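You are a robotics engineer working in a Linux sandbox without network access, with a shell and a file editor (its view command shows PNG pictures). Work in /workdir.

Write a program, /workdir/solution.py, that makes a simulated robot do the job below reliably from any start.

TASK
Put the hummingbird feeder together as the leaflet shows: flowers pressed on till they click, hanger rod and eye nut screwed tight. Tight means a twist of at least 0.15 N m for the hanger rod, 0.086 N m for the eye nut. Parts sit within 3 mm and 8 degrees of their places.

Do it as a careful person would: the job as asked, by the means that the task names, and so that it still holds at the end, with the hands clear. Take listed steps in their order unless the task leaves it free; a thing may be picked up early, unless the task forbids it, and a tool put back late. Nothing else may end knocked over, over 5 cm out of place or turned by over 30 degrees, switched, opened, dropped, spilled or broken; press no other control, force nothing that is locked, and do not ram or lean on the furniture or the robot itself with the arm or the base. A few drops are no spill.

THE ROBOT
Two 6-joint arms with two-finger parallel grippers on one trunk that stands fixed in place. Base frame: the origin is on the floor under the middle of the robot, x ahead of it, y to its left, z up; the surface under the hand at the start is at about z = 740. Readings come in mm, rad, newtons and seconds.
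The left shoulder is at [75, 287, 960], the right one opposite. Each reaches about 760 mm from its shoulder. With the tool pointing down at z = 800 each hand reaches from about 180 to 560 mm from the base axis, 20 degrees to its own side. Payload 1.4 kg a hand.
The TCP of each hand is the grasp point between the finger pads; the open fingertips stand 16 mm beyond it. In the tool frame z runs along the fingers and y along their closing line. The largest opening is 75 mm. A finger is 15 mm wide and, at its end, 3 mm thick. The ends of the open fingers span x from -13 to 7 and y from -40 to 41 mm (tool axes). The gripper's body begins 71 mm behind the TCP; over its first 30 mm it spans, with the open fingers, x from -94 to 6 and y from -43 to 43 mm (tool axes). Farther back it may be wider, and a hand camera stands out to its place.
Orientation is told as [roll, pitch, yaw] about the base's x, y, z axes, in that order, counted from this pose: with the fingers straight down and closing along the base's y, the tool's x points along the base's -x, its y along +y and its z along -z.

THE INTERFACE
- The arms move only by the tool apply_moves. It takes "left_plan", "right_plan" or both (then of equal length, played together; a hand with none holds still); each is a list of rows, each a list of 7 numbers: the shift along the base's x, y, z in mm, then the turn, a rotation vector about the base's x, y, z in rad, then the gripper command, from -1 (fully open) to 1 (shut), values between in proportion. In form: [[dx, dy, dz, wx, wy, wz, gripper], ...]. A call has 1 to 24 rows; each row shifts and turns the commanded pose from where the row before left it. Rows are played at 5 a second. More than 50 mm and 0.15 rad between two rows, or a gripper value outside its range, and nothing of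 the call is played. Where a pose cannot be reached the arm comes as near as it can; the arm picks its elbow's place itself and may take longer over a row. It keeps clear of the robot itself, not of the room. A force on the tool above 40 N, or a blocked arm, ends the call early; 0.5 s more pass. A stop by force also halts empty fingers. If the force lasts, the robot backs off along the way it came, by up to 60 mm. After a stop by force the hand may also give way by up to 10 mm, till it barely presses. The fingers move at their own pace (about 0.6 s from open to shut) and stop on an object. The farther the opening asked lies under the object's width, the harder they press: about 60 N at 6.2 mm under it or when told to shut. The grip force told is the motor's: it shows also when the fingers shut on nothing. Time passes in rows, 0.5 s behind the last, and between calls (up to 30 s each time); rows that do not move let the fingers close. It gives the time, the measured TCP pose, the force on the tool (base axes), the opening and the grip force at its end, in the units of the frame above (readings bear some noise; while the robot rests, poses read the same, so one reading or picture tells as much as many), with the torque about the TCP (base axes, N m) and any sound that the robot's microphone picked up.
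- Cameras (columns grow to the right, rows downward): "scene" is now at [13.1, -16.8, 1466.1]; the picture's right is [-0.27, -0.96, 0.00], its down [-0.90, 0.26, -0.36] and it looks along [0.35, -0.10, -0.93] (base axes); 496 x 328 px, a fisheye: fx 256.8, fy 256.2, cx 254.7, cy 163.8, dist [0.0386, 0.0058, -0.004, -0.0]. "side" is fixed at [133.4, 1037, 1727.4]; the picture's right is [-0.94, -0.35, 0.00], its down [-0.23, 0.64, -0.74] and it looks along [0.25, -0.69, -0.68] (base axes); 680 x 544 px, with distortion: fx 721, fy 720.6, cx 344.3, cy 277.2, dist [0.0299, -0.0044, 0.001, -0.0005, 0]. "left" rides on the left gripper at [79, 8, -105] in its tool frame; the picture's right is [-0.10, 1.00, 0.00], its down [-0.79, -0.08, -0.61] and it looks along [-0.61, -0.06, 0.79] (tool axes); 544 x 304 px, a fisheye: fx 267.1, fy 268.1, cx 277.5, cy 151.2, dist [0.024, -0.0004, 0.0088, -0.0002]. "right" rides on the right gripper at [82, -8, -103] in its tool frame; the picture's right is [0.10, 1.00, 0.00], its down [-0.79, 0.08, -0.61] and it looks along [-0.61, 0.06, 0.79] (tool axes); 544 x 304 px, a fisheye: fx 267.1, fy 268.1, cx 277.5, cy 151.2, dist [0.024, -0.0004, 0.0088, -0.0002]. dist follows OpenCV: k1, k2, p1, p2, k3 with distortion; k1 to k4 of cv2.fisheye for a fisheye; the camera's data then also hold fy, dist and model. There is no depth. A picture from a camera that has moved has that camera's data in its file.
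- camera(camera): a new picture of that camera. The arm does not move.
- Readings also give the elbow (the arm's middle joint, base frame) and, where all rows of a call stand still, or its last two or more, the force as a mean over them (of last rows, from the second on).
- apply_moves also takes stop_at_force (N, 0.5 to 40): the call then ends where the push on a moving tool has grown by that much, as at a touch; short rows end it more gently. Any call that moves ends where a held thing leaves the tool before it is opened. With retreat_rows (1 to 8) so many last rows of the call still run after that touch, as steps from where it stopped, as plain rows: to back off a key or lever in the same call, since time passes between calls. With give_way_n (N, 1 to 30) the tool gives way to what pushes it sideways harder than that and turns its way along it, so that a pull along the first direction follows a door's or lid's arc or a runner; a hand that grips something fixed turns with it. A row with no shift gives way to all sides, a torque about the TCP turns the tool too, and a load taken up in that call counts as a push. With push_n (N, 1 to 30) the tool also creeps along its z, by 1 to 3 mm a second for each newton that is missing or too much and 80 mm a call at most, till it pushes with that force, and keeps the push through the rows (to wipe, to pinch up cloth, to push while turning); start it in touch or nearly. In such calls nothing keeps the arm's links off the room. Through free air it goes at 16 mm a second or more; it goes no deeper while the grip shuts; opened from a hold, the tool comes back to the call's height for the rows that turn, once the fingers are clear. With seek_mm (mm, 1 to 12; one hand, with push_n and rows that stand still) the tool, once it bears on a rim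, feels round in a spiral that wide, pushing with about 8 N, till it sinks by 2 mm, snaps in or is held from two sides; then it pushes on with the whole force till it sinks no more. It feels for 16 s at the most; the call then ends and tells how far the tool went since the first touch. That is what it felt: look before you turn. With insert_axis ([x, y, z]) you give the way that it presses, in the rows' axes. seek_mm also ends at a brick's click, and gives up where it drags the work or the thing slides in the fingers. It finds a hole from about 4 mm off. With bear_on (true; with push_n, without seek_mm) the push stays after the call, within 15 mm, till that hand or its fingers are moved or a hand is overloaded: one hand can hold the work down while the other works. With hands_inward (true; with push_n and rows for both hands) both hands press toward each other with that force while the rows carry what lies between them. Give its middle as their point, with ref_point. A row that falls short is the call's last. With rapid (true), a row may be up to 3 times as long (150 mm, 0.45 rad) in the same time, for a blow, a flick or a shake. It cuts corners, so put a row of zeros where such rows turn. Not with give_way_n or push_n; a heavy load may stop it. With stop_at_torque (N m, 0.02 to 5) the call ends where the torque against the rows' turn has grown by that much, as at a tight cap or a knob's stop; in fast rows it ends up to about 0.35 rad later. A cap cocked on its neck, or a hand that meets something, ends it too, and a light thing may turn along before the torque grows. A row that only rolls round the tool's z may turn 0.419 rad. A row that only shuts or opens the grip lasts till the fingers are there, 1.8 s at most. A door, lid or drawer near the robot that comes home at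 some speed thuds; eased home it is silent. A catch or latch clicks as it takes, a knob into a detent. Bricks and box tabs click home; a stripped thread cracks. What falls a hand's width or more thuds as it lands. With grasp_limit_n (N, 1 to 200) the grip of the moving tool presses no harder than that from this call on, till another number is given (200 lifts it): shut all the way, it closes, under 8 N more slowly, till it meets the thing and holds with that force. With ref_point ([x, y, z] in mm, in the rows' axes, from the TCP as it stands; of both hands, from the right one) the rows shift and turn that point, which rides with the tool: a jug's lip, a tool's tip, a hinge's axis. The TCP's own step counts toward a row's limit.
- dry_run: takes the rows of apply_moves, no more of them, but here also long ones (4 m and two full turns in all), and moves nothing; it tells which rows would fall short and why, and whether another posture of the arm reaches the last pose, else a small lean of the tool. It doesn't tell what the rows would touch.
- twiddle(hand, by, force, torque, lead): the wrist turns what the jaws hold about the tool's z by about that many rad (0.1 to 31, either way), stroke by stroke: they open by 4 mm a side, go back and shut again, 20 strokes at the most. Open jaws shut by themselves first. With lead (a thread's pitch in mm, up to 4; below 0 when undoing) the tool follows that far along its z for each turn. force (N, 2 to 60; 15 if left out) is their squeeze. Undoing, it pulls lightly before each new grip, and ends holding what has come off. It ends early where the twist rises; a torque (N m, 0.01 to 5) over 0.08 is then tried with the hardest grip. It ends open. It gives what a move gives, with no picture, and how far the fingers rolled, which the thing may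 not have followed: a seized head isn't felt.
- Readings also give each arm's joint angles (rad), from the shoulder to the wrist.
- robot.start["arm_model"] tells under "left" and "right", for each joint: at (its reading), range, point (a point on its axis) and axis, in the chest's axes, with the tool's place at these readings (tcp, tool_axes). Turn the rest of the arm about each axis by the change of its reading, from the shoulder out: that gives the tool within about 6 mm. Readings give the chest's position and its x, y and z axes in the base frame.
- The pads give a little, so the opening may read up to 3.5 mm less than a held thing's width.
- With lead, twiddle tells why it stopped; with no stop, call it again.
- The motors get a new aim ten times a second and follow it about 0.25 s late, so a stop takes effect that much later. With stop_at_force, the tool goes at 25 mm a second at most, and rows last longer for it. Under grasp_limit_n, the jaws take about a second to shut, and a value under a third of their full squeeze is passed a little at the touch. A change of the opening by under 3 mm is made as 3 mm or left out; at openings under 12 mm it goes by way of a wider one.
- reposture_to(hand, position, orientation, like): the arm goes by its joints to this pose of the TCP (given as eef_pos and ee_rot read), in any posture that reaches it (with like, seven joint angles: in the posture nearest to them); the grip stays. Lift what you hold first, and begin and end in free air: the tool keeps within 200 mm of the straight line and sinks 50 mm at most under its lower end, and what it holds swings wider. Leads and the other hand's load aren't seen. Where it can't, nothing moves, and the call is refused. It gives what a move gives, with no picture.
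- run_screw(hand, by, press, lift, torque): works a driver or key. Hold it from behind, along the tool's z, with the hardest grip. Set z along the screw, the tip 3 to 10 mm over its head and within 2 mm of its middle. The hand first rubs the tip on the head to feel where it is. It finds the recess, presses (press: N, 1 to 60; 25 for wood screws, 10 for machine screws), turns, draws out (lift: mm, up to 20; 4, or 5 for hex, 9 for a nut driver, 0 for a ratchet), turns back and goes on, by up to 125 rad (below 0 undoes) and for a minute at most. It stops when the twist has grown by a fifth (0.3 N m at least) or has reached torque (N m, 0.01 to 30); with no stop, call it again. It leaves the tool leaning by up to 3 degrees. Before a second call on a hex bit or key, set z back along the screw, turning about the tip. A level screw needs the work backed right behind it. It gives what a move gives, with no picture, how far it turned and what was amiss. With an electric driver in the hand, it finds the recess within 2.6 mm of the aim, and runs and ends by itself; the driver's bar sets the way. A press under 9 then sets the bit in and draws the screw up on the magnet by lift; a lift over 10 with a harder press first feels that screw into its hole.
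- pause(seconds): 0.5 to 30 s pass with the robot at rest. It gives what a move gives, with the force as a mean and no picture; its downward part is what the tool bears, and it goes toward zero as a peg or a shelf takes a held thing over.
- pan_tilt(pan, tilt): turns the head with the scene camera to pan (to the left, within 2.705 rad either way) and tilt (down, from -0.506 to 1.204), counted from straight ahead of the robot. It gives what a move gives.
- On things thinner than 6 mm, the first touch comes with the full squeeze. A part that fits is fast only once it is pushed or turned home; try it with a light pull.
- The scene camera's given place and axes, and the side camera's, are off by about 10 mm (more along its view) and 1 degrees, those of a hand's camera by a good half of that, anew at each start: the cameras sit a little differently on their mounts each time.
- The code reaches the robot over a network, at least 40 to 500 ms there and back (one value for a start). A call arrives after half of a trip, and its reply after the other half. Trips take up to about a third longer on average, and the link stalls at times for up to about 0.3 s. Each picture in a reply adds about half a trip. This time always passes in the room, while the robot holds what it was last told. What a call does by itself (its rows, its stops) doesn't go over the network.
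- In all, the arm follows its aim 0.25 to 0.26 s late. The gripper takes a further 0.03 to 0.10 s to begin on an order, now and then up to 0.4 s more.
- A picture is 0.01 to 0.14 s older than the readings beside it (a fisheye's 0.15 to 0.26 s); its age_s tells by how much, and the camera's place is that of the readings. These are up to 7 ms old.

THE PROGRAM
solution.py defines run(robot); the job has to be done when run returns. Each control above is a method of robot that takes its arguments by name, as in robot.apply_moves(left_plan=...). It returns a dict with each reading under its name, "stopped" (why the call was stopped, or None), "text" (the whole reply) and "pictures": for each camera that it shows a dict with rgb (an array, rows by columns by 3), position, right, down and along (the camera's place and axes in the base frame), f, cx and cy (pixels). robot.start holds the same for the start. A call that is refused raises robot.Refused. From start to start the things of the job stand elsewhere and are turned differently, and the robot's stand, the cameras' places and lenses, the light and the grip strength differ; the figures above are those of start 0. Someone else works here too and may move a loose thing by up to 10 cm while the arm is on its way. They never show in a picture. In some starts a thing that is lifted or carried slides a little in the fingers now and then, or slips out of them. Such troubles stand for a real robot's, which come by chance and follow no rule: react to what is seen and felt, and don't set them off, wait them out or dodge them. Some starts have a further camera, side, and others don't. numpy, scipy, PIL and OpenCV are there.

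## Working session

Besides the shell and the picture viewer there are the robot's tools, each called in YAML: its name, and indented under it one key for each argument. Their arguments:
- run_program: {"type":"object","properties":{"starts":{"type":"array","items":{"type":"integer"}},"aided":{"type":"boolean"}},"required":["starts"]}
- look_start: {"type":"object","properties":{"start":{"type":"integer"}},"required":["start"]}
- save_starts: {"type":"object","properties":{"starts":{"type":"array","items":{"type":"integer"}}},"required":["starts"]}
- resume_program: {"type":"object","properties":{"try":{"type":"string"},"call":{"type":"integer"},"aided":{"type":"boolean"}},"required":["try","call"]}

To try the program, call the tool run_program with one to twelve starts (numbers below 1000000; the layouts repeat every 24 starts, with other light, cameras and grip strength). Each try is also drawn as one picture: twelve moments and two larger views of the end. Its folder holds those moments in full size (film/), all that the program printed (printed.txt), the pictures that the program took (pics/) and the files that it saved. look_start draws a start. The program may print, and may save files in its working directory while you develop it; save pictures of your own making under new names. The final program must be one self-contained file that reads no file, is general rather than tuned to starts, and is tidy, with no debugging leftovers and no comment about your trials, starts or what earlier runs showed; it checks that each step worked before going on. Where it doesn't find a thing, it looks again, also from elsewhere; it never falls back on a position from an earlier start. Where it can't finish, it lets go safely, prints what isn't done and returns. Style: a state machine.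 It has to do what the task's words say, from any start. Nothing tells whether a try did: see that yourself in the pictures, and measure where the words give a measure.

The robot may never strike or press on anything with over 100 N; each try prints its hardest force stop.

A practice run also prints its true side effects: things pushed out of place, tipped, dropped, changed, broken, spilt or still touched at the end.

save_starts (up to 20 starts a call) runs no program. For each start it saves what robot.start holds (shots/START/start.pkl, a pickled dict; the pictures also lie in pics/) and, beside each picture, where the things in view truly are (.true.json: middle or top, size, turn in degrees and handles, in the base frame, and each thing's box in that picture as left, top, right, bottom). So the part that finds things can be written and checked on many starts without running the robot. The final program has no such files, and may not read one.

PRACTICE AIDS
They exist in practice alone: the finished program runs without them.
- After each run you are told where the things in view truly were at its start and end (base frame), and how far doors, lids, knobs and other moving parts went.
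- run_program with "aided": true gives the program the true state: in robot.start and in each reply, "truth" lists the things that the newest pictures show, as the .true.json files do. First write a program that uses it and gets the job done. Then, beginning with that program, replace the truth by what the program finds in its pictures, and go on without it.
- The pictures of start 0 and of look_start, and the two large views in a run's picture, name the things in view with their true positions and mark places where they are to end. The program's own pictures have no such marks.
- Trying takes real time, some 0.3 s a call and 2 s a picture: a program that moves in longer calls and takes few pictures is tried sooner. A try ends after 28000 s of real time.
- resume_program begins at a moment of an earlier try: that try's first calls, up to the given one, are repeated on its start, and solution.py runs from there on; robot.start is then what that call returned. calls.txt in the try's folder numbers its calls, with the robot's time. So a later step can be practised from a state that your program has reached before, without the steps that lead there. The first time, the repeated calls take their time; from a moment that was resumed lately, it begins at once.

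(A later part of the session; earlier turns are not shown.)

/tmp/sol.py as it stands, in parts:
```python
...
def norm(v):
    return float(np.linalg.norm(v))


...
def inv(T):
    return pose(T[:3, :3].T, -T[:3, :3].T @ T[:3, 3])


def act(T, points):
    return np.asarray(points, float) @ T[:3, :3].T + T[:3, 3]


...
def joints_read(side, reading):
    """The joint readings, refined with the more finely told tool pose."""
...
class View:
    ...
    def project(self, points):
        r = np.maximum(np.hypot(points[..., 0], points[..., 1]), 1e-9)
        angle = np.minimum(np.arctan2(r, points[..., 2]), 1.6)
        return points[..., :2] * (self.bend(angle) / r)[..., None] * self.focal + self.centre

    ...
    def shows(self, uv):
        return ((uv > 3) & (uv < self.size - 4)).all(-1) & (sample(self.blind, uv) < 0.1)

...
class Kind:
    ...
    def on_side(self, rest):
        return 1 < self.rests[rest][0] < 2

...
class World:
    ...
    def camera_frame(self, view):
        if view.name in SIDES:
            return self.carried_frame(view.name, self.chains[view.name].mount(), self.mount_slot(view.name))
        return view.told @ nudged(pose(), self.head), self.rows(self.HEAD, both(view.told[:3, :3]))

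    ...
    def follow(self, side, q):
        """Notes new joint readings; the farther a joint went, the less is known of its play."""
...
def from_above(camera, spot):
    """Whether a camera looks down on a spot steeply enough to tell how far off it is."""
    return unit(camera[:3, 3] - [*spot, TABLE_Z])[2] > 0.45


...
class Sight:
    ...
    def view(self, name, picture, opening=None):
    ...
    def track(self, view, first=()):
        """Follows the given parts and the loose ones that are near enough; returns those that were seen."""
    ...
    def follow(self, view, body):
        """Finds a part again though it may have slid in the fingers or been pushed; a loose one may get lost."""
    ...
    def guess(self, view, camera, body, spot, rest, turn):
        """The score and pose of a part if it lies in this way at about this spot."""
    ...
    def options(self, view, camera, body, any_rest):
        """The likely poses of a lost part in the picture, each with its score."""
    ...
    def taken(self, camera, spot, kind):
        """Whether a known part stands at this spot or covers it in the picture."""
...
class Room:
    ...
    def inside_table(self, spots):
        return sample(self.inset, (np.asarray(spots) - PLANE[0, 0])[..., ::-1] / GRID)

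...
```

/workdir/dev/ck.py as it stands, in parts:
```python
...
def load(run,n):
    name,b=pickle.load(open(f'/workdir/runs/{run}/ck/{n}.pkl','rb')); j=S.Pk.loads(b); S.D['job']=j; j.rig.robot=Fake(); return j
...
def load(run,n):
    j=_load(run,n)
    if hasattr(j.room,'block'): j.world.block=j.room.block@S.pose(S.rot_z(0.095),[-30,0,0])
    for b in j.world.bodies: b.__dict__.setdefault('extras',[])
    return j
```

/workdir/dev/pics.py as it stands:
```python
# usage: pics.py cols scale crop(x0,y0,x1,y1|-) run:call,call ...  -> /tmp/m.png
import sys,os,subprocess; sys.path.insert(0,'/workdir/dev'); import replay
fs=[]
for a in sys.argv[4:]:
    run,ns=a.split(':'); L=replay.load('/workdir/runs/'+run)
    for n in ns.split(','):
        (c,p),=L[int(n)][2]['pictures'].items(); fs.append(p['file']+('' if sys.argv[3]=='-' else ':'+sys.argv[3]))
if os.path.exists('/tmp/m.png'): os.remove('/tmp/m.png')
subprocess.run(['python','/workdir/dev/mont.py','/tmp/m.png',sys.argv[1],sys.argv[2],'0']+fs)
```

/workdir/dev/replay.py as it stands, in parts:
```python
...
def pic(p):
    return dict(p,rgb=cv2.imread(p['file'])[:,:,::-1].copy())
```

```bash
cd /workdir && for s in 12 21; do echo == $s; grep -n -m1 -B7 -A32 -E "TROUBLE.*flower" runs/036_start$s/trace.txt | cut -c1-150 | grep -v glide; done; echo == 10;  grep -n -E "FIND|INSPECT|PICK flow" runs/036_start10/trace.txt | cut -c1-120 | head -30
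```

```text
== 12
255- 391 LEAVE flow2 t=784 
256- 392   fingers 40.0 39.8 0.0 rel -0.22 -2.50 h 7.36 tilt 6 -2
257- 394   look right 0.2s cove:0.79/87/1.9 flow2:0.75/75/1.3 +2 lost flow1  rel 0.05 -0.43 h 8.40 tilt 5 4
258- 394 FIND flow1 t=789 
259- 398   look scene 0.6s  +3   
260- 398 PICK flow1 t=797 right rest 2 hold [ 0.   0.  17.5] lean 0.00 cant 0.00 cost 0.0 
261- 400   look right 0.8s flow1:0.57/45/3.0X +0 lost flow1  
262: 400 TROUBLE Trouble('the flower is not to be seen where it should be')
263- 400 RECOVER flow1 t=802 
265- 403   look right 0.3s  +0 lost flow1  
266- 403 FIND flow1 t=808 
267- 406   look scene 0.3s  +2 lost flow1  
268- 408   look scene 0.4s  +3 lost flow1  
269- 410   look scene 0.3s  +2 lost flow1  
270- 412   look scene 0.1s  +2 lost flow1  
271- 414   look right 0.2s  +0 lost flow1  
272- 416   look right 0.2s  +1 lost flow1  
273- 418   look right 1.0s  +1 lost flow1  
274- 420   look right 0.6s  +2 lost flow1  
275- 422   look right 0.1s  +1 lost flow1  
276- 424   look right 0.2s  +2 lost flow1  
277- 426   look right 0.7s  +1 lost flow1  
278- 428   look right 1.0s  +1 lost flow1  
279- 430   look right 1.0s  +1   
280- 430 INSPECT flow1 t=854 
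281- 432   look right 0.7s flow1:0.43/65/2.3 +2   
282- 432 PICK flow1 t=861 right rest 0 hold [ 0.   0.  17.5] lean 0.55 cant 0.00 cost 1.6 
283- 434   look right 0.4s flow1:0.00/81/0.0X +1 lost flow1  
284- 434 TROUBLE Trouble('the flower is not to be seen where it should be')
285- 434 RECOVER flow1 t=865 
287- 437   look right 0.4s  +1 lost flow1  
288- 437 FIND flow1 t=870 
289- 441   look scene 0.2s  +3 lost flow1  
290- 443   look scene 0.4s  +4   
291- 443 PICK flow1 t=881 right rest 2 hold [ 0.   0.  17.5] lean 0.35 cant 0.00 cost 0.8 
292- 445   look right 0.7s flow1:0.42/79/1.7 +1   
293- 447   look right 0.1s flow1:0.00/88/0.0 +1   
294- 449   look right 0.4s flow1:0.00/93/0.0X +0 lost flow1  
== 21
313- 439 LEAVE flow3 t=815 
314- 440   fingers 40.0 39.7 0.1 rel -0.89 -1.27 h 7.46 tilt 1 -5
315- 442   look right 0.1s cove:0.81/94/2.6 flow3:0.77/78/1.1 +2 lost flow1  rel 0.05 -0.64 h 8.36 tilt 1 -0
316- 442 FIND flow1 t=820 
317- 447   look scene 0.3s  +3   
318- 447 PICK flow1 t=831 left rest 2 hold [ 0.   0.  17.5] lean 0.00 cant 0.00 cost 0.2 
319- 449   look left 0.8s flow1:0.29/89/0.3X +0 lost flow1  
320: 449 TROUBLE Trouble('the flower is not to be seen where it should be')
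321- 449 RECOVER flow1 t=835 
323- 452   look left 0.3s  +0 lost flow1  
324- 452 FIND flow1 t=840 
325- 456   look scene 0.2s  +3   
326- 456 INSPECT flow1 t=846 
327- 459   look left 0.1s flow1:0.42/30/1.8 +2   
328- 459 TROUBLE Trouble('no hand can get at the flower')
329- 459 RECOVER flow1 t=854 
331- 462   look left 0.1s  +1 lost flow1  
332- 462 FIND flow1 t=858 
333- 466   look scene 0.1s  +3   
334- 466 INSPECT flow1 t=867 
335- 469   look left 0.1s flow1:0.46/26/1.6X +0 lost flow1  
336- 469 FIND flow1 t=874 
337- 473   look scene 0.1s  +2 lost flow1  
338- 475   look scene 0.1s  +2 lost flow1  
339- 477   look scene 0.1s  +1 lost flow1  
340- 479   look scene 0.1s  +2 lost flow1  
341- 481   look right 0.1s  +1 lost flow1  
342- 483   look right 0.1s  +1 lost flow1  
343- 485   look right 0.1s  +1 lost flow1  
344- 487   look right 0.1s  +2 lost flow1  
345- 489   look right 0.1s  +0 lost flow1  
346- 491   look right 0.1s  +2 lost flow1  
347- 493   look right 0.1s  +2 lost flow1  
348- 495   look right 0.0s  +0 lost flow1  
349- 497   look right 0.0s  +0 lost flow1  
350- 499   look right 0.1s  +0 lost flow1  
351- 502   look left 0.1s  +1 lost flow1  
352- 504   look left 0.1s  +2 lost flow1  
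== 10
17:  31 INSPECT rod t=62 
53:  89 INSPECT flow4 t=194 
55:  93 PICK flow4 t=206 right rest 2 hold [ 0.   0.  17.5] lean 0.65 cant 0.00 cost 2.2 
73: 116 INSPECT moat t=260 
148: 225 PICK flow3 t=492 right rest None hold [ 0.   0.  17.5] lean 0.00 cant 0.00 cost 0.0 
169: 258 PICK flow5 t=562 right rest 0 hold [ 0.   0.  17.5] lean 0.35 cant 0.00 cost 0.4 
185: 279 PICK flow5 t=602 right rest None hold [ 0.   0.  17.5] lean 0.00 cant 0.00 cost 0.0 
212: 330 PICK flow2 t=703 right rest None hold [ 0.   0.  17.5] lean 0.00 cant 0.00 cost 0.0 
234: 366 PICK flow1 t=776 right rest None hold [ 0.   0.  17.5] lean 0.00 cant 0.00 cost 0.0 
256: 405 FIND flow4 t=854 
285: 460 FIND flow4 t=963 
314: 515 FIND flow4 t=1069 
343: 570 FIND flow4 t=1174 
372: 623 FIND flow4 t=1278 
401: 678 FIND flow4 t=1384 
430: 732 FIND flow4 t=1489 
459: 787 FIND flow4 t=1596 
488: 841 FIND flow4 t=1701 
517: 895 FIND flow4 t=1807 
546: 950 FIND flow4 t=1912 
559: 975 PICK flow4 t=1958 right rest 0 hold [ 0.   0.  17.5] lean 0.55 cant 0.00 cost 1.3 
575: 997 PICK flow4 t=2005 right rest None hold [ 0.   0.  17.5] lean 0.00 cant 0.00 cost 0.0 
597:1035 FIND rod t=2087 
599:1040 INSPECT rod t=2099 
```

```bash
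cd /workdir && python dev/pics.py 3 1 - 036_start12:400,432,434,445 036_start21:449,459 036_start4:874,889,904; cat src/p2_vision.py
```

```text
# ---------------------------------------------------------------- pictures

TABLE, RED, GREEN, YELLOW, BRASS, WHITE, WOOD, BLACK, THIN_BRASS = range(9)
# Mean and spread of log(R / G), log(G / B) and log(G), each relative to the table's colour.
COLOURS = np.float32([
    [[0.0, 0.0, -0.05], [0.12, 0.07, 0.35]], [[1.5, 0.0, -1.1], [0.4, 0.17, 0.5]],
    [[-0.1, 0.33, -0.65], [0.2, 0.11, 0.45]], [[0.62, 1.15, 0.0], [0.15, 0.35, 0.4]],
    [[0.68, 1.0, -0.5], [0.22, 0.35, 0.55]], [[0.45, 0.0, 0.2], [0.11, 0.08, 0.3]],
    [[0.75, 0.35, -0.25], [0.12, 0.1, 0.35]], [[0.38, 0.0, -1.15], [0.16, 0.12, 0.4]],
    [[0.26, 0.33, -0.25], [0.12, 0.14, 0.4]]])


def sample(image, uv):
    """Bilinear values of an image at an array of pixel positions."""
    flat = np.float32(uv).reshape(-1, 2)
    padded = np.pad(flat, ((0, 1000 - len(flat) % 1000), (0, 0))).reshape(-1, 1000, 2)
    values = cv2.remap(image, padded, None, cv2.INTER_LINEAR, borderMode=cv2.BORDER_REPLICATE)
    return values.reshape(-1, *image.shape[2:])[:len(flat)].reshape(uv.shape[:-1] + image.shape[2:])


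class View:
    """A fisheye picture with the likelihood of each colour at each pixel."""

    def __init__(self, picture, table_colour):
        self.focal = np.array([picture["f"], picture.get("fy", picture["f"])])
        self.centre = np.array([picture["cx"], picture["cy"]])
        self.dist = np.array(picture["dist"])[:4]
        self.rgb = np.float32(picture["rgb"])
        self.size = np.array(self.rgb.shape[1::-1])
        smooth = cv2.GaussianBlur(self.rgb, (0, 0), 0.6)
        logs = np.log(smooth + 8)
        some = logs[::4, ::4].reshape(-1, 3)
        teal = some[(some[:, 1] - some[:, 0] > 0.18) & (abs(some[:, 1] - some[:, 2]) < 0.16)
                    & (some[:, 1] > 4.4) & (some[:, 1] < 5.4)]
        self.table_colour = np.median(teal, 0) if len(teal) > 0.12 * len(some) else table_colour
        logs -= self.table_colour
        tint = np.stack([logs[..., 0] - logs[..., 1], logs[..., 1] - logs[..., 2], logs[..., 1]], -1)
        odds = np.stack([-0.5 * (((tint - mean) / spread) ** 2).sum(-1) - np.log(spread.prod())
                         for mean, spread in COLOURS])
        odds = np.exp(0.6 * (odds - odds.max(0)))
        self.colour = np.float32(odds / odds.sum(0))
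        self.colour[BRASS] += self.colour[YELLOW] + self.colour[THIN_BRASS] * np.clip(tint[..., 1] / 0.6, 0, 1)
        self.colour[YELLOW] = self.colour[BRASS]
        self.brightness = tint[..., 2]
        self.glare = np.float32((smooth[..., 1] > 232) & (smooth[..., 2] > 170))
        self.blind = np.zeros(self.rgb.shape[:2], np.float32)
        self.allow_for_sun(smooth, tint)

    def allow_for_sun(self, rgb, tint):
        """Sunlight bleaches the table and the flowers nearly to white, but the petals stay a little short of blue."""
        red, green, blue = np.moveaxis(rgb / np.maximum(np.percentile(rgb[::2, ::2], 99.9, axis=(0, 1)), 238), -1, 0)
        sunny, yellow = self.brightness > 0.38, np.minimum(red, green)
        petals = sunny * (yellow > 0.93) * np.clip((yellow - blue - 0.008) / 0.022, 0, 1)
        table = np.float32(sunny * (1 - petals) * (tint[..., 0] < 0.27) * (abs(tint[..., 1]) < 0.15) * (red < 0.96))
        self.colour[YELLOW] = np.maximum(self.colour[YELLOW], petals * (cv2.blur(table, (121, 121)) > 0.06))
        self.colour[TABLE] = np.maximum(self.colour[TABLE], table)
        self.colour[WHITE] *= 1 - table

    def bend(self, angle):
        u = angle * angle
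        return angle * (1 + u * (self.dist[0] + u * (self.dist[1] + u * (self.dist[2] + u * self.dist[3]))))

    def project(self, points):
        r = np.maximum(np.hypot(points[..., 0], points[..., 1]), 1e-9)
        angle = np.minimum(np.arctan2(r, points[..., 2]), 1.6)
        return points[..., :2] * (self.bend(angle) / r)[..., None] * self.focal + self.centre

    def rays(self, uv):
        m = (uv - self.centre) / self.focal
        r = np.maximum(np.linalg.norm(m, axis=-1), 1e-9)
        angles = np.linspace(0, 1.5, 600)
        angle = np.interp(r, self.bend(angles), angles)
        return np.concatenate([m * (np.sin(angle) / r)[..., None], np.cos(angle)[..., None]], -1)

    def shows(self, uv):
        return ((uv > 3) & (uv < self.size - 4)).all(-1) & (sample(self.blind, uv) < 0.1)

    def slopes(self, points, normals):
        """Pixels that each point moves along its normal for a mm of each camera coordinate."""
        uv = self.project(points)
        return np.stack([((self.project(points + 0.01 * e) - uv) * normals).sum(-1) * 100 for e in np.eye(3)], -1)


# ---------------------------------------------------------------- shapes

class Lathe:
    """A solid of revolution from its (radius, height) profile, with the outside to the right of the profile.

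    One of colour -1 hides what is behind it but has no edges that can be relied on.
    """

    def __init__(self, profile, colour, T=None, flush=-1):
        self.profile, self.colour, self.flush = np.array(profile, float), colour, flush
        self.T = pose() if T is None else T
        self.run = np.diff(self.profile, axis=0)
        self.length = np.linalg.norm(self.run, axis=1)
        self.normal = np.c_[self.run[:, 1], -self.run[:, 0]] / self.length[:, None]
        self.level = (self.normal * self.profile[:-1]).sum(1)
        self.face = np.cumsum(np.r_[0, (self.normal[1:] * self.normal[:-1]).sum(1) < 0.83])
        self.middle = UP * (self.profile[:, 1].min() + self.profile[:, 1].max()) / 2
        self.radius = np.hypot(self.profile[:, 0], self.profile[:, 1] - self.middle[2]).max() + 0.1

    def cast(self, eye, rays):
        """The distance along each ray to the solid, and the face that is hit."""
        depth, face = np.full(len(rays), np.inf), np.zeros(len(rays), int)
        to_middle = self.middle - eye
        near = to_middle @ to_middle - (rays @ to_middle) ** 2 < self.radius ** 2
        if not near.any():
            return depth, face
        d = rays[near]
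        a, b, c, dz = (d[:, :2] ** 2).sum(1)[:, None], (d[:, :2] @ eye[:2])[:, None], eye[:2] @ eye[:2], d[:, 2:]
        nr, nz = self.normal.T
        k = self.level - nz * eye[2]
        A, B, C = nr ** 2 * a - (nz * dz) ** 2, nr ** 2 * b + k * nz * dz, nr ** 2 * c - k * k
        root = np.sqrt(np.maximum(B * B - A * C, 0))
        A = np.where(abs(A) < 1e-12, 1e-12, A)
        best = np.inf
        for t in ((-B - root) / A, (-B + root) / A):
            r = np.sqrt(np.maximum(a * t * t + 2 * b * t + c, 0)) - self.profile[:-1, 0]
            z = eye[2] + dz * t - self.profile[:-1, 1]
            along = r * self.run[:, 0] + z * self.run[:, 1]
            hit = (t > 0) & (abs(r * nr + z * nz) < 1e-3) & (along >= 0) & (along <= self.length ** 2)
            best = np.minimum(best, np.where(hit, t, np.inf))
        depth[near], face[near] = best.min(1), self.face[best.argmin(1)]
        return depth, face

    def edges(self, eye, spacing):
        """Points on the rims and flanks that show as edges from the eye, with tangents and outward normals."""
        distance, bearing = math.hypot(eye[0], eye[1]), azimuth(eye)
        rows = [np.zeros((0, 6))]
        closed = np.allclose(self.profile[0], self.profile[-1])
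        for i, (nr, nz) in enumerate(self.normal):
            if (i or closed) and self.profile[i, 0] > 0.3:
                a = np.linspace(0, 2 * PI, max(8, int(2 * PI * self.profile[i, 0] / spacing)), endpoint=False)
                first, second = (self.normal[j, 0] * distance * np.cos(a - bearing) + self.normal[j, 1] * eye[2]
                                 > self.level[j] for j in (i - 1, i))
                a = a[(first ^ second) | (first & second & (self.normal[i - 1] @ self.normal[i] < 0.83))]
                rows.append(np.c_[np.full((len(a), 5), [i, 0, 0, *unit(self.normal[i - 1] + self.normal[i])]), a])
            rise, count = self.level[i] - nz * eye[2], int(self.length[i] / spacing + 0.5)
            if count and abs(rise) < abs(nr * distance):
                for sign in (-1, 1):
                    a = bearing + sign * math.acos(rise / (nr * distance))
                    rows += [[[i, (k + 0.5) / count, 1, nr, nz, a]] for k in range(count)]
        rows = np.vstack(rows)
        i, cos, sin = rows[:, 0].astype(int), np.cos(rows[:, 5]), np.sin(rows[:, 5])
        points, flanks, normals = (np.c_[v[:, 0] * cos, v[:, 0] * sin, v[:, 1]] for v in (
            self.profile[i] + self.run[i] * rows[:, 1:2], unit(self.run[i]), rows[:, 3:5]))
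        return points, np.where(rows[:, 2:3] > 0, flanks, np.c_[-sin, cos, 0 * cos]), normals


class Box:
    """A solid between two corners, which only hides what is behind it."""

    colour = flush = -1

    def __init__(self, low, high):
        self.corners = np.array([low, high], float)

    def cast(self, eye, rays):
        crossings = (self.corners[:, None] - eye) / np.where(rays == 0, 1e-12, rays)
        near, far = crossings.min(0).max(1), crossings.max(0).min(1)
        return np.where((0 < near) & (near < far), near, np.inf), np.zeros(len(rays), int)

    def distance(self, points):
        outside = np.maximum(self.corners[0] - points, points - self.corners[1])
        return np.linalg.norm(np.maximum(outside, 0), axis=-1) + np.minimum(outside.max(-1), 0)


def cast(solids, rays):
    """Depth, colour and face of the nearest of the (solid, pose in the camera) pairs along each ray."""
    depth, colour, face = np.full(len(rays), np.inf), np.full(len(rays), -1), np.full(len(rays), -1)
    for k, (solid, T) in enumerate(solids):
        d, f = solid.cast(inv(T)[:3, 3], rays @ T[:3, :3])
        nearer = d < depth
        depth[nearer], colour[nearer] = d[nearer], solid.colour
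        face[nearer] = np.where(f[nearer] == solid.flush, 9999, f[nearer] + 20 * k)
    return depth, colour, face


def placed(shape, T):
    return [(lathe, T @ lathe.T) for lathe in shape]


class Outline:
    """Points on the visible edges of a thing, in its own frame, with the colours due on either side."""

    def __init__(self, points, normals, inner, outer, trust):
        self.points, self.normals, self.inner, self.outer, self.trust = points, normals, inner, outer, trust
        golden = np.isin(inner, (YELLOW, BRASS)) & np.isin(outer, (YELLOW, BRASS))
        self.border = (inner != outer) & ~golden

    def only(self, keep):
        return Outline(self.points[keep], self.normals[keep], self.inner[keep], self.outer[keep], self.trust[keep])

    def colour_at(self, images, uv):
        """The likelihood of each point's own colour at its row of pixel positions."""
        values = np.zeros(uv.shape[:-1], np.float32)
        for colour in np.unique(self.inner):
            values[self.inner == colour] = sample(images[colour], uv[self.inner == colour])
        return values


def outline(view, shape, T, others, spacing):
    """The outline of a shape at pose T in the camera, among other solids that may hide it."""
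    own = placed(shape, T)
    rows = []
    for lathe, M in own:
        if lathe.colour >= 0:
            points, tangents, normals = lathe.edges(inv(M)[:3, 3], spacing)
            rows.append(np.c_[act(M, points), tangents @ M[:3, :3].T, normals @ M[:3, :3].T])
    rows = np.vstack(rows)
    rows = rows[view.shows(view.project(rows[:, :3]))]
    lifted = rows[:, :3] + 0.05 * rows[:, 6:]
    rows = rows[cast(own + others, unit(lifted))[0] > np.linalg.norm(lifted, axis=1) - 0.3]
    uv = view.project(rows[:, :3])
    n = unit(view.project(rows[:, :3] + 0.1 * rows[:, 3:6]) - uv)[:, ::-1] * [-1, 1]
    probes = view.rays(np.vstack([uv + k * n for k in (-2.2, -0.25, 0.25, 2.2)]))
    depth, colour, face = (v.reshape(4, -1) for v in cast(own + others, probes))
    clean = (face[0] == face[1]) & (face[2] == face[3])
    thin = (colour[1] != colour[2]) & (colour[0] == colour[3])
    keep = np.where(colour[1] == colour[2], clean & (face[1] != face[2]),
                    thin | (colour[0] == colour[1]) & (colour[3] == colour[2]))
    flip = depth[1] > depth[2]
    n[flip] *= -1
    inner, outer = np.where(flip, colour[2], colour[1]), np.where(flip, colour[1], colour[2])
    trust = np.where(thin, 0.1, np.where(clean, 1, 0.3))
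    return Outline(act(inv(T), rows[:, :3]), n, inner, outer, trust).only(keep & (inner >= 0))


# ---------------------------------------------------------------- fitting outlines to a picture

def find_edges(view, line, uv, reach):
    """How far along its normal the picture's edge lies from each outline point, and how clear it is (0 to 1)."""
    s = np.arange(-int(2 * reach) - 6, int(2 * reach) + 7) * 0.5
    probes = uv[:, None] + line.normals[:, None] * s[:, None]
    along = 0.8 * (line.normals[:, ::-1] * [1, -1])[:, None]
    rgb = sum(sample(view.rgb, probes + k * along) for k in (-1, 0, 1)) / 3
    slope, contrast = np.zeros((2, *probes.shape[:2]))
    slope[:, 2:-2] = np.linalg.norm(rgb[:, 4:] - rgb[:, :-4] + rgb[:, 3:-1] - rgb[:, 1:-3], axis=2) / 3
    shaded_green = 0.5 * sample(view.colour[BLACK], probes) * (line.inner == GREEN)[:, None]
    own = line.colour_at(view.colour, probes) + shaded_green
    inside = np.maximum(own[:, :-6], own[:, 2:-4])
    contrast[:, 3:-3] = np.where(line.border[:, None], inside - own[:, 6:], np.minimum(own[:, :-6], own[:, 6:]))
    peak = (slope >= np.roll(slope, 1, 1)) & (slope > np.roll(slope, -1, 1)) & (abs(s) <= reach) & (slope > 2.5)
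    clear = peak * np.clip(contrast, 0, 1) * slope / (slope + 8)
    i, j = np.arange(len(uv)), np.clip((clear / (1 + (s / reach) ** 2)).argmax(1), 1, len(s) - 2)
    before, top, after = slope[i, j - 1], slope[i, j], slope[i, j + 1]
    offset = s[j] + 0.25 * np.clip((before - after) / np.minimum(before - 2 * top + after, -1e-6), -1, 1)
    return offset, np.where(clear[i, j] > 0.12, clear[i, j], 0)


def edge_jacobian(view, line, T):
    """Pixels that each outline point moves along its normal for a step of the thing."""
    points = act(T, line.points)
    slopes = view.slopes(points, line.normals)
    return np.c_[slopes, np.cross(points - T[:3, 3], slopes)]


def align(view, line, T, covariance):
    """Slides an outline through the two ways in which its picture is least certain.

    Returns the best step, the colour contrast there, and the doubt in pixels that is left.
    """
    line = line.only(line.border)
    line = line.only(slice(None, None, len(line.points) // 120 + 1))
    values, vectors = np.linalg.eigh(covariance)
    root = vectors * np.sqrt(np.maximum(values, 0))
    _, pixels, ways = np.linalg.svd(edge_jacobian(view, line, T) @ root / math.sqrt(len(line.points) / 2),
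                                    full_matrices=False)
    stride = max(1.2, pixels[0] / 8)
    axes = [np.arange(-n, n + 1) * stride / max(p, 1e-6) for p in pixels[:2] for n in [int(3.2 * p / stride)]]
    grid = np.stack(np.meshgrid(*axes), -1).reshape(-1, 2)
    steps = grid @ ways[:2] @ root.T
    points = act(T, line.points)[:, None]
    uv = view.project(points + steps[:, :3] + np.cross(steps[:, 3:], points - T[:3, 3]))
    images = {c: cv2.GaussianBlur(view.colour[c], (0, 0), 0.5 * stride) for c in np.unique(line.inner)}
    n = line.normals[:, None] * max(stride, 1.5)
    inside = np.maximum(line.colour_at(images, uv - n), line.colour_at(images, uv - n / 2))
    contrast = ((inside - line.colour_at(images, uv + 1.3 * n)) * view.shows(uv)).mean(0)
    best = np.argmax(contrast - 0.008 * (grid ** 2).sum(1))
    return steps[best], contrast[best], max(stride, pixels[2])


def overlap(view, shape, T, others, kind):
    """How well a shape covers the patch of its colour in the picture (0 to 1), and how bright that patch is."""
    middle = act(T, kind.middle)
    half = 1.25 * view.focal[0] * kind.span / norm(middle) + 2
    uv = view.project(middle) + np.stack(np.meshgrid(*[np.linspace(-half, half, 56)] * 2), -1)
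    rays = view.rays(uv).reshape(-1, 3)
    depth, colour, _ = (v.reshape(56, 56) for v in cast(placed(shape, T), rays))
    free = view.shows(uv) & (cast(others, rays)[0].reshape(56, 56) >= depth)
    due = cv2.GaussianBlur(np.float32(colour == kind.colour), (0, 0), 0.3 + 20 / half) * free
    free = free * cv2.dilate(np.float32(due > 0.1), np.ones((15, 15), np.uint8)) * (1 - 0.8 * sample(view.glare, uv))
    seen = sample(view.colour[kind.colour], uv)
    shared = np.minimum(due, seen) * free
    return (shared.sum() / max((np.maximum(due, seen) * free).sum(), 1e-6),
            (shared * sample(view.brightness, uv)).sum() / max(shared.sum(), 1e-6))


class Fit:
    """The pose of a thing in a picture, as a step from the expected pose, and the evidence for it."""

    def __init__(self, view, trace, T, covariance):
        self.step, self.score, self.count, self.surprise = np.zeros(6), 0.0, 0, 0.0
        self.line = trace(T)
        if self.line.border.sum() < 10:
            return
        prior = np.linalg.inv(covariance + np.diag([1e-3] * 3 + [1e-8] * 3))
        self.step, _, doubt = align(view, self.line, T, covariance)
        reaches = [r for r in (7, 5, 3.5) if r < 2 + 2 * doubt] + [2.2, 1.6]
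        for reach in reaches:
            now = nudged(T, self.step)
            if reach in (reaches[0], 2.2):
                self.line = trace(now)
            if self.line.border.sum() < 10:
                self.count = self.score = 0
                return
            self.improve(view, now, prior, reach)
        self.surprise = math.sqrt(self.step @ prior @ self.step)

    def improve(self, view, now, prior, reach):
        line = self.line
        uv = view.project(act(now, line.points))
        offset, clear = find_edges(view, line, uv, reach)
        weight = clear * line.trust * np.where(line.border, 1, 0.6 * (reach < 3)) / 0.3 ** 2
        weight *= min(1, 60 / max(1, (line.trust * (clear > 0)).sum()))
        # Three further unknowns take up what all edges share: a swelling and a shift of the picture.
        J = np.c_[edge_jacobian(view, line, now), line.border, line.normals]
        seen = offset + J[:, :6] @ self.step + 0.15 * line.border
        shared = np.diag([0] * 6 + [1 / 0.25 ** 2, 1 / 0.12 ** 2, 1 / 0.12 ** 2])
        x = np.r_[self.step, 0, 0, 0]
        for _ in range(4):
            w = weight / (1 + ((seen - J @ x) / (0.3 * reach)) ** 2)
            info, pull = (J.T * w) @ J + shared, J.T @ (w * seen)
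            x = np.linalg.solve(info + np.pad(prior, (0, 3)), pull)
        self.step = x[:6]
        gain = info[:6, 6:] @ np.linalg.inv(info[6:, 6:])
        self.info, self.pull = info[:6, :6] - gain @ info[6:, :6], pull[:6] - gain @ pull[6:]
        self.matched = (clear > 0) * np.exp(-0.5 * ((seen - J @ x) / 0.8) ** 2)
        counted = np.where(line.border, 1, 0.3) * np.where(self.matched > 0.3, 1, 1 - 0.8 * sample(view.glare, uv))
        self.count, self.score = int(line.border.sum()), float(self.matched @ counted / counted.sum())


# ---------------------------------------------------------------- the fingers as seen by the hand's camera

FINGER = np.array([[-61.23, 3.03, -46.73], [-15.27, -0.04, 3.57], [-3.85, 0.1, 16.57], [6.31, 0.18, 16.7],
                   [7.34, 2.45, 15.97], [7.55, 7.19, -11.59], [8.4, 19.29, -42.97]])


def nominal_mount(side):
    along = unit([-0.609, -0.0594 * SIDES[side], 0.791])
    down = unit(np.cross(along, [-0.097 * SIDES[side], 0.995, 0]))
    return pose(np.array([np.cross(down, along), down, along]).T, [79, 7.6 * SIDES[side], -104.5])


def finger_outline(view, T, opening):
    """The outline of both fingers, for the tool at pose T in the camera."""
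    points, normals = [], []
    for sign in (-1, 1):
        corners = (FINGER + [0, opening / 2, 0]) * [1, sign, 1]
        for a, b, count in zip(corners, corners[1:], (24, 5, 3, 2, 12, 14)):
            points.append(a + np.outer((np.arange(count) + 0.5) / count, b - a))
            run = view.project(act(T, points[-1] + 0.001 * (b - a))) - view.project(act(T, points[-1]))
            normals.append(unit(run)[:, ::-1] * [sign, -sign])
    points, normals = np.vstack(points), np.vstack(normals)
    return Outline(points, normals, np.full(len(points), BLACK), np.full(len(points), -1), np.ones(len(points)))


def hide_hand(view, T, opening):
    """Marks the pixels that the fingers and the gripper's body cover."""
    corners = np.vstack([FINGER, [[9, 26, -52], [12, 33, -72], [-90, 33, -72], [-90, 3, -72]]])
    finger = np.vstack([np.linspace(a, b, 6) for a, b in zip(corners, np.roll(corners, -1, 0))]) + [0, opening / 2, 0]
    body = np.vstack([np.linspace([10, -75, -62], [10, 75, -62], 12), np.linspace([10, 75, -110], [10, -75, -110], 12)])
    for polygon in (finger, finger * [1, -1, 1], body):
        cv2.fillPoly(view.blind, [np.int32(view.project(act(T, polygon)).round())], 1)
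    view.blind = cv2.dilate(view.blind, np.ones((7, 7), np.uint8))
```

View /tmp/m.png

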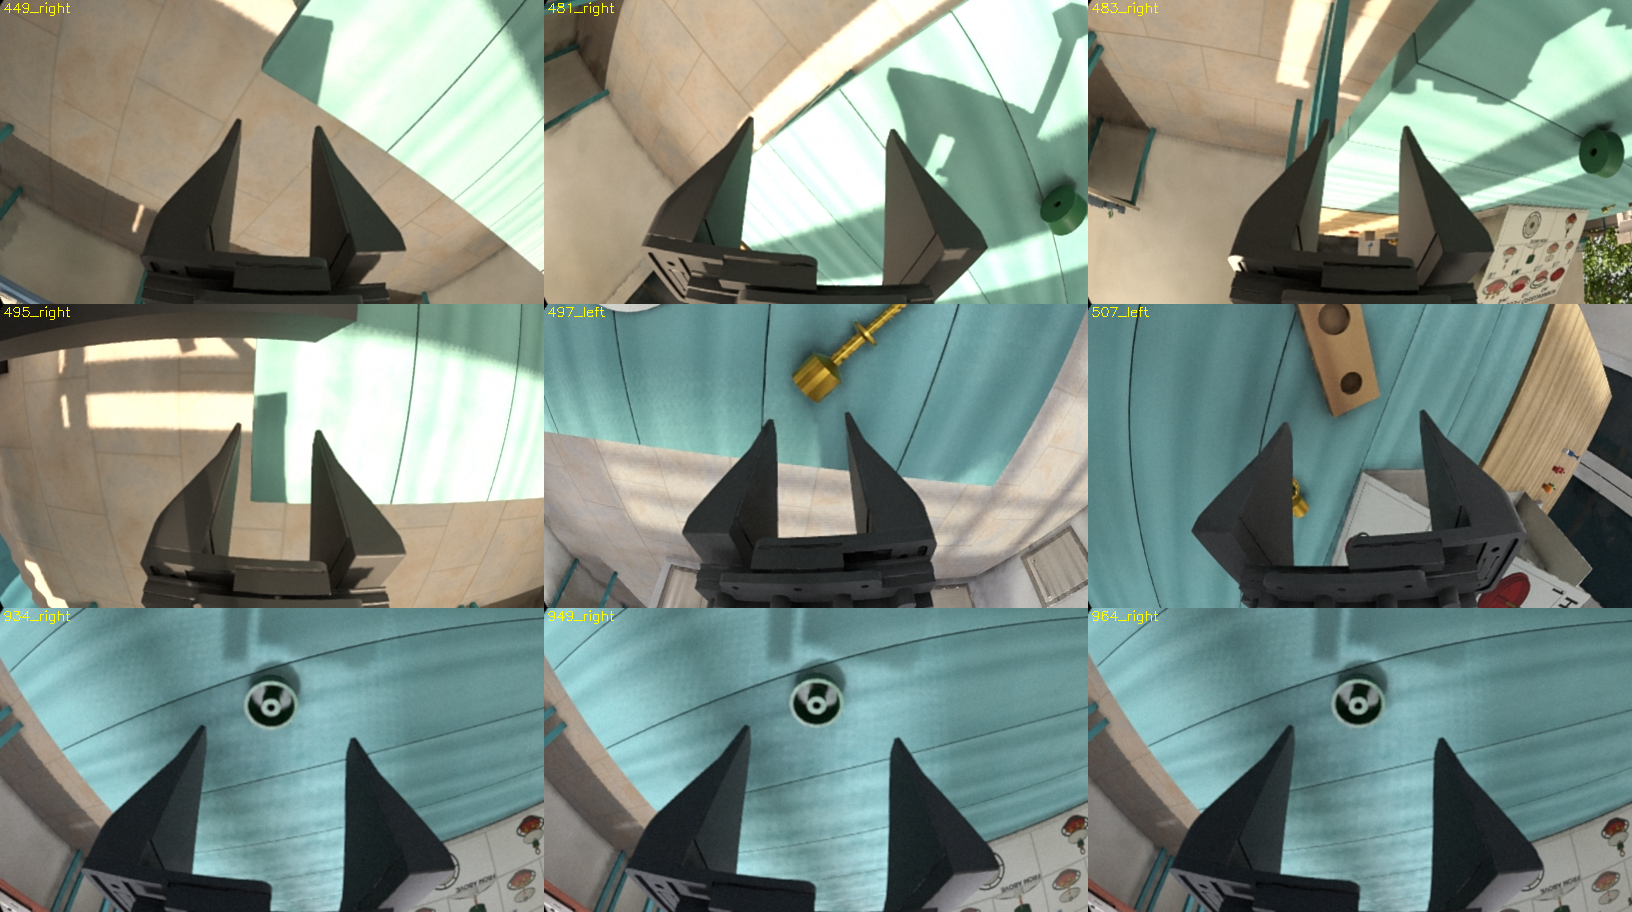

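```bash
cd /workdir && cat dev/ck.py dev/again.py dev/replay.py; cat src/p4_world.py | sed -n 75,211p
```

```text
import sys,pickle; sys.path.insert(0,'/workdir/dev'); import build
open('/tmp/sol.py','w').write(build.source()+open('/workdir/dev/trace.py').read()); sys.path.insert(0,'/tmp'); import sol as S
import numpy as np
class Fake:
    log=[0]; Refused=RuntimeError
def load(run,n):
    name,b=pickle.load(open(f'/workdir/runs/{run}/ck/{n}.pkl','rb')); j=S.Pk.loads(b); S.D['job']=j; j.rig.robot=Fake(); return j
_load=load
def load(run,n):
    j=_load(run,n)
    if hasattr(j.room,'block'): j.world.block=j.room.block@S.pose(S.rot_z(0.095),[-30,0,0])
    for b in j.world.bodies: b.__dict__.setdefault('extras',[])
    return j
# re-runs the program from a checkpoint on the logged replies (tolerant of differing call counts); prints its trace
import sys,os; sys.path.insert(0,'/workdir/dev')
from ovl import *
import replay
class End(Exception): pass
class Again:
    Refused=RuntimeError
    def __init__(s,run,n,last): s.L=replay.load('/workdir/runs/'+run); s.i=n; s.last=last; s.grip=None
    log=property(lambda s:range(s.i+1))
    def slim(s,r): return r
    def step(s):
        s.i+=1
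        if s.i>s.last: raise End
        return s.L[s.i][2]
    def camera(s,camera):
        j=S.D['job']
        while s.L[s.i+1][0]!='camera':
            j.rig.reading=r=s.step()
            for x in S.SIDES: j.world.follow(x,S.joints_read(x,r))
        r=s.step(); return dict(r,pictures={k:replay.pic(p) for k,p in r['pictures'].items()})
    def move(s,**kw):
        j=S.D['job']; nxt=s.L[s.i+1]
        if 'grasp_limit_n' in kw:
            while 'grasp_limit_n' not in s.L[s.i+1][1]: s.step()
        elif nxt[0]=='camera' or 'grasp_limit_n' in nxt[1]: return j.rig.reading
        return s.step()
    apply_moves=reposture_to=pan_tilt=move
def again(run,n,last,state=None,prep=None):
    os.makedirs('/tmp/ag',exist_ok=True); os.chdir('/tmp/ag')
    name=pickle.load(open(f'/workdir/runs/{run}/ck/{n}.pkl','rb'))[0]; j=load(run,n); j.rig.robot=Again(run,n,last); S.D['out'].clear()
    if prep: prep(j)
    j.survey=getattr(j,state or name)
    try: j.run()
    except End: pass
    return j
if __name__=='__main__':
    again(sys.argv[1],int(sys.argv[2]),int(sys.argv[3])); print('\n'.join(S.D['out']))
import pickle,cv2,numpy as np,glob
def load(d):
    L=pickle.load(open(d+'/log.pkl','rb')); files={c:sorted(glob.glob(f'{d}/pics/*_{c}.png'),key=lambda f:int(f.split('/')[-1].split('_')[0])) for c in('left','right','scene','side')}
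    for i,(n,k,r) in enumerate(L):
        for c,p in r.get('pictures',{}).items():
            if files[c]: p['file']=files[c].pop(0)
    return L
def pic(p):
    return dict(p,rgb=cv2.imread(p['file'])[:,:,::-1].copy())
        self.block = None
        first = self.HEAD.stop
        self.bodies = [Body(kind, slice(first + 6 * k, first + 6 * k + 6)) for k, kind in enumerate(KIT)]
        self.P = np.diag(np.r_[Chain.SPREAD, Chain.SPREAD, 9, 9, 15, [0.015] * 3, np.zeros(6 * len(KIT))] ** 2)

    def known(self):
        return [body for body in self.bodies if not body.lost]

    def built(self):
        return [body for body in self.bodies if body.fitted and not body.hand]

    def held(self):
        return next((body for body in self.bodies if body.hand), None)

    def pose(self, body):
        return self.chains[body.hand].tool() @ body.T if body.hand else body.T

    def rows(self, slot, block):
        S = np.zeros((6, len(self.P)))
        S[:, slot] = block
        return S

    def tool_frame(self, side):
        """A frame is a pose together with its step, in base axes, for a change of the state."""
        chain = self.chains[side]
        return chain.tool(), self.rows(chain.slot, chain.sensitivity())

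    def carried_frame(self, side, T, slot):
        tool, S = self.tool_frame(side)
        R = tool[:3, :3]
        return tool @ T, lever(R @ T[:3, 3]) @ S + self.rows(slot, both(R))

    def body_frame(self, body):
        if body.hand:
            return self.carried_frame(body.hand, body.T, body.slot)
        return body.T, self.rows(body.slot, np.eye(6))

    def mount_slot(self, side):
        first = self.chains[side].slot.start
        return slice(first + Chain.MOUNT.start, first + Chain.MOUNT.stop)

    def camera_frame(self, view):
        if view.name in SIDES:
            return self.carried_frame(view.name, self.chains[view.name].mount(), self.mount_slot(view.name))
        return view.told @ nudged(pose(), self.head), self.rows(self.HEAD, both(view.told[:3, :3]))

    @staticmethod
    def relative(frame, other):
        """The other frame as seen from the first."""
        (A, SA), (B, SB) = frame, other
        return inv(A) @ B, both(A[:3, :3].T) @ (SB - lever(B[:3, 3] - A[:3, 3]) @ SA)

    def absorb(self, H, info, pull):
        """Takes in evidence, in information form, on the step H times the state's change."""
        PH = self.P @ H.T
        gain = PH @ np.linalg.inv(np.eye(len(H)) + info @ H @ PH)
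        change = gain @ pull
        self.P -= gain @ info @ PH.T
        self.P = (self.P + self.P.T) / 2
        for chain in self.chains.values():
            chain.x += change[chain.slot]
        self.head += change[self.HEAD]
        for body in self.bodies:
            if body.T is not None:
                body.T = nudged(body.T, change[body.slot])

    def absorb_fit(self, H, fit, doubt=None):
        """Takes in a fitted outline. The doubt is added to the state's only if the fit calls for it."""
        bend = 0.3 * (norm(fit.step[:3]) / 20 + norm(fit.step[3:]) / 0.1) ** 2
        floor = np.diag(np.r_[[0.05 + bend] * 3, [0.002 + bend / 100] * 3] ** 2)
        damping = np.linalg.inv(np.eye(6) + fit.info @ floor)
        info, pull = damping @ fit.info, damping @ fit.pull
        if doubt is not None:
            narrow = H @ self.P @ H.T
            gains = [pull @ C @ np.linalg.solve(np.eye(6) + info @ C, pull)
                     for C in (narrow, narrow + H @ doubt @ (H @ doubt).T)]
            if gains[1] - gains[0] > 14:
                self.blur(doubt)
        self.absorb(H, info, pull)

    def require(self, H, step, spread):
        """Takes in that H times the state's change is this step."""
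        info = np.diag(np.broadcast_to(spread, len(H)) ** -2.0)
        self.absorb(H, info, info @ step)

    def follow(self, side, q):
        """Notes new joint readings; the farther a joint went, the less is known of its play."""
        chain = self.chains[side]
        moved = q - chain.q
        chain.q = q
        chain.heading = np.clip(chain.heading + moved * (abs(moved) > 0.0008) / 0.003, -1, 1)
        travel = abs(moved) + 0.1 * abs(moved).max()
        keep, spread = np.ones(Chain.SIZE), np.r_[Chain.SPREAD[:Chain.DRIFT.start], chain.drift()]
        keep[Chain.PLAY], keep[Chain.DRIFT] = np.exp(-travel / 0.15), math.exp(-travel.max() / 0.3)
        chain.x *= keep
        self.P[chain.slot] *= keep[:, None]
        self.P[:, chain.slot] *= keep
        self.P[chain.slot, chain.slot] += np.diag((1 - keep ** 2) * spread ** 2)

    def doubt(self, bodies, spread, pivot=None, axes=np.eye(3)):
        """The change of the state for steps of this spread that the bodies make together about a pivot."""
        G = np.zeros((len(self.P), 6))
        pivot = bodies[0].T[:3, 3] if pivot is None else pivot
        for body in bodies:
            G[body.slot] = lever(body.T[:3, 3] - pivot) @ both(axes) * spread
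        return G

    def hand_doubt(self, name):
        """The change of the state if the hand that bears this camera is off its reckoned place."""
        G = np.zeros((len(self.P), 3))
        if name in SIDES:
            G[self.chains[name].slot][Chain.DRIFT] = np.diag(self.chains[name].drift() / 2)
        return G

    def blur(self, doubt):
        self.P += doubt @ doubt.T

    def renew(self, body, T, H):
        """Gives a body a new pose whose error is H times the state's error."""
        self.P[body.slot] = H @ self.P
        self.P[:, body.slot] = self.P @ H.T
        body.T = T

    def place(self, body, T, spread):
        self.renew(body, T, np.zeros((6, len(self.P))))
        body.hand, body.lost = None, False
        self.blur(self.doubt([body], spread))

    def attach(self, body, side):
        if body.socketed and self.block is not None:
            self.block[:2, 3] = body.T[:2, 3]
        self.renew(body, *self.relative(self.tool_frame(side), self.body_frame(body)))
        body.hand, body.lost, body.socketed = side, False, False

    def detach(self, body):
        self.renew(body, *self.body_frame(body))
        body.hand = None
```

```bash
cd /workdir && cat > dev/lost.py <<'EOF'
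# usage: lost.py run ck last bodyidx x y : scores of the true and the false options for a lost part in each later picture
import sys; sys.path.insert(0,'/workdir/dev')
from ck import *
import replay
def go(run,n,last,k,xy,show=True):
    j=load(run,n); L=replay.load('/workdir/runs/'+run); b=j.world.bodies[k]; b.lost=True; out=[]
    for i in range(n+1,min(last,len(L)-1)+1):
        name,kw,r=L[i]
        if name!='camera':
            j.rig.reading=r
            for x in S.SIDES: j.world.follow(x,S.joints_read(x,r))
            continue
        (c,p),=r['pictures'].items(); v=j.sight.view(c,replay.pic(p),j.arms[c].opening if c in S.SIDES else None)
        j.sight.track(v); cam=j.world.camera_frame(v)[0]; j.sight.disproved.clear()
        P=S.act(S.inv(cam),np.array([*xy,750.])); vis=v.shows(v.project(P)[None])[0]
        seeds=j.sight.seeds(v,cam,b); near=[s for s in seeds if S.norm(s-xy)<35]
        op=list(j.sight.options(v,cam,b,True)); t=''
        if vis:
            t='noseed'
            if near:
                s=near[0]; ways=[(rest,q*S.PI/6) for rest in range(len(b.kind.rests)) for q in range(12 if b.kind.on_side(rest) else 1)]
                g=max((j.sight.guess(v,cam,b,s,*w) for w in ways),key=lambda g:g[0])
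                t=f'{g[0]:.2f} r{g[2]}'+' taken'*j.sight.taken(cam,s,b.kind)+' flat'*(not S.from_above(cam,s))
            t=f'd{S.norm(P):.0f} '+t
        f=[f'{o[0]:.2f}r{o[2]}@{o[1][0,3]:.0f},{o[1][1,3]:.0f}/{j.room.inside_table(o[1][None,:2,3])[0]:.0f}' for o in op if S.norm(o[1][:2,3]-xy)>40]
        if vis or f: print(i,c,t,'|',*f)
if __name__=='__main__':
    a=sys.argv; go(a[1],int(a[2]),int(a[3]),int(a[4]),np.array([float(a[5]),float(a[6])]))
EOF
grep -E "berth|laid" runs/036_start10/trace.txt | head -4; sed -n 60,73p runs/036_start10/trace.txt | cut -c1-120
python dev/lost.py 036_start12 394 445 3 316 201; echo; python dev/lost.py 036_start21 442 500 3 421 -178
```

```text
  51   berth [450 420] [ 8.   3.2 -5. ]
  76   berth [290 640] [ 5.1  6.  -6.2]
 105   berth [ 470 -400] [ 7.9 -1.4 -6. ]
 137   berth [570   0] [-0.  -6.7 -7.4]
 102   settled [-0.8 -1.  -0.3  8.2 -0.8 -1.1] 
 103   fingers 0.0 25.8 32.6 
 104   glide [ 2.3 -1.3  0.5]  [1.5, -1.8, -1.9]
 105   look right 0.1s flow4:0.60/64/0.4 +1 lost rod inhand [-10.7   0.2  23.8] [ 599.3   -1.6 -800.5] 
 105 SET_DOWN flow4 t=230 
 105   berth [ 470 -400] [ 7.9 -1.4 -6. ]
 109   look right 0.2s flow4:0.50/66/0.1 +3 lost rod inhand [-10.8   0.2  24. ] [ 599.    -2.3 -800.8] 
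 110   settled [ 1.2 -0.4  1.3 -0.3 -4.9  0.2] 
 111   glide [-3.3  0.2 -2.2]  [-1.3, 0.4, 3.2]
 112   fingers 40.0 39.8 0.1 
 114   look right 0.3s flow4:0.54/80/2.3 +4 lost rod  
 115   glide [-0.9  0.3 -1.3]  [0.4, 0.3, -2.8]
 116   look right 0.6s  +3 lost flow4  
 116 INSPECT moat t=260 
398 scene d822 0.28 r2 taken | 0.55r2@161,-574/0
406 scene d822 0.29 r2 taken |
408 scene d837 0.30 r2 taken |
410 scene d821 0.28 r2 taken |
412 scene d852 0.27 r0 taken |
420 right d552 0.24 r2 taken |
422 right d489 0.30 r2 taken |
424 right d379 0.34 r2 taken |
430 right  | 0.62r2@638,-554/0 0.51r2@433,-558/0 0.54r2@526,-558/0 0.50r2@455,-559/0 0.53r2@545,-582/0
432 right  | 0.53r2@680,-565/0 0.53r2@542,-566/0
441 scene d822 0.28 r2 taken | 0.51r2@161,-570/0
443 scene d837 0.27 r2 taken |
445 right  | 0.65r0@120,-474/0

447 scene d847 0.23 r2 taken | 0.53r2@345,656/91 0.52r2@628,509/229
456 scene d847 0.28 r2 taken | 0.53r2@686,436/277
466 scene d847 0.27 r2 taken | 0.53r2@685,436/278 0.55r2@659,474/262
473 scene d847 0.29 r2 taken | 0.52r2@686,436/277
475 scene d830 0.30 r2 taken | 0.55r2@347,677/72
477 scene d870 0.24 r0 taken | 0.52r2@684,439/279
479 scene d837 0.30 r2 taken |
485 right d394 0.39 r2 taken |
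487 right d356 0.16 r0 taken |
489 right d388 0.20 r2 taken |
```

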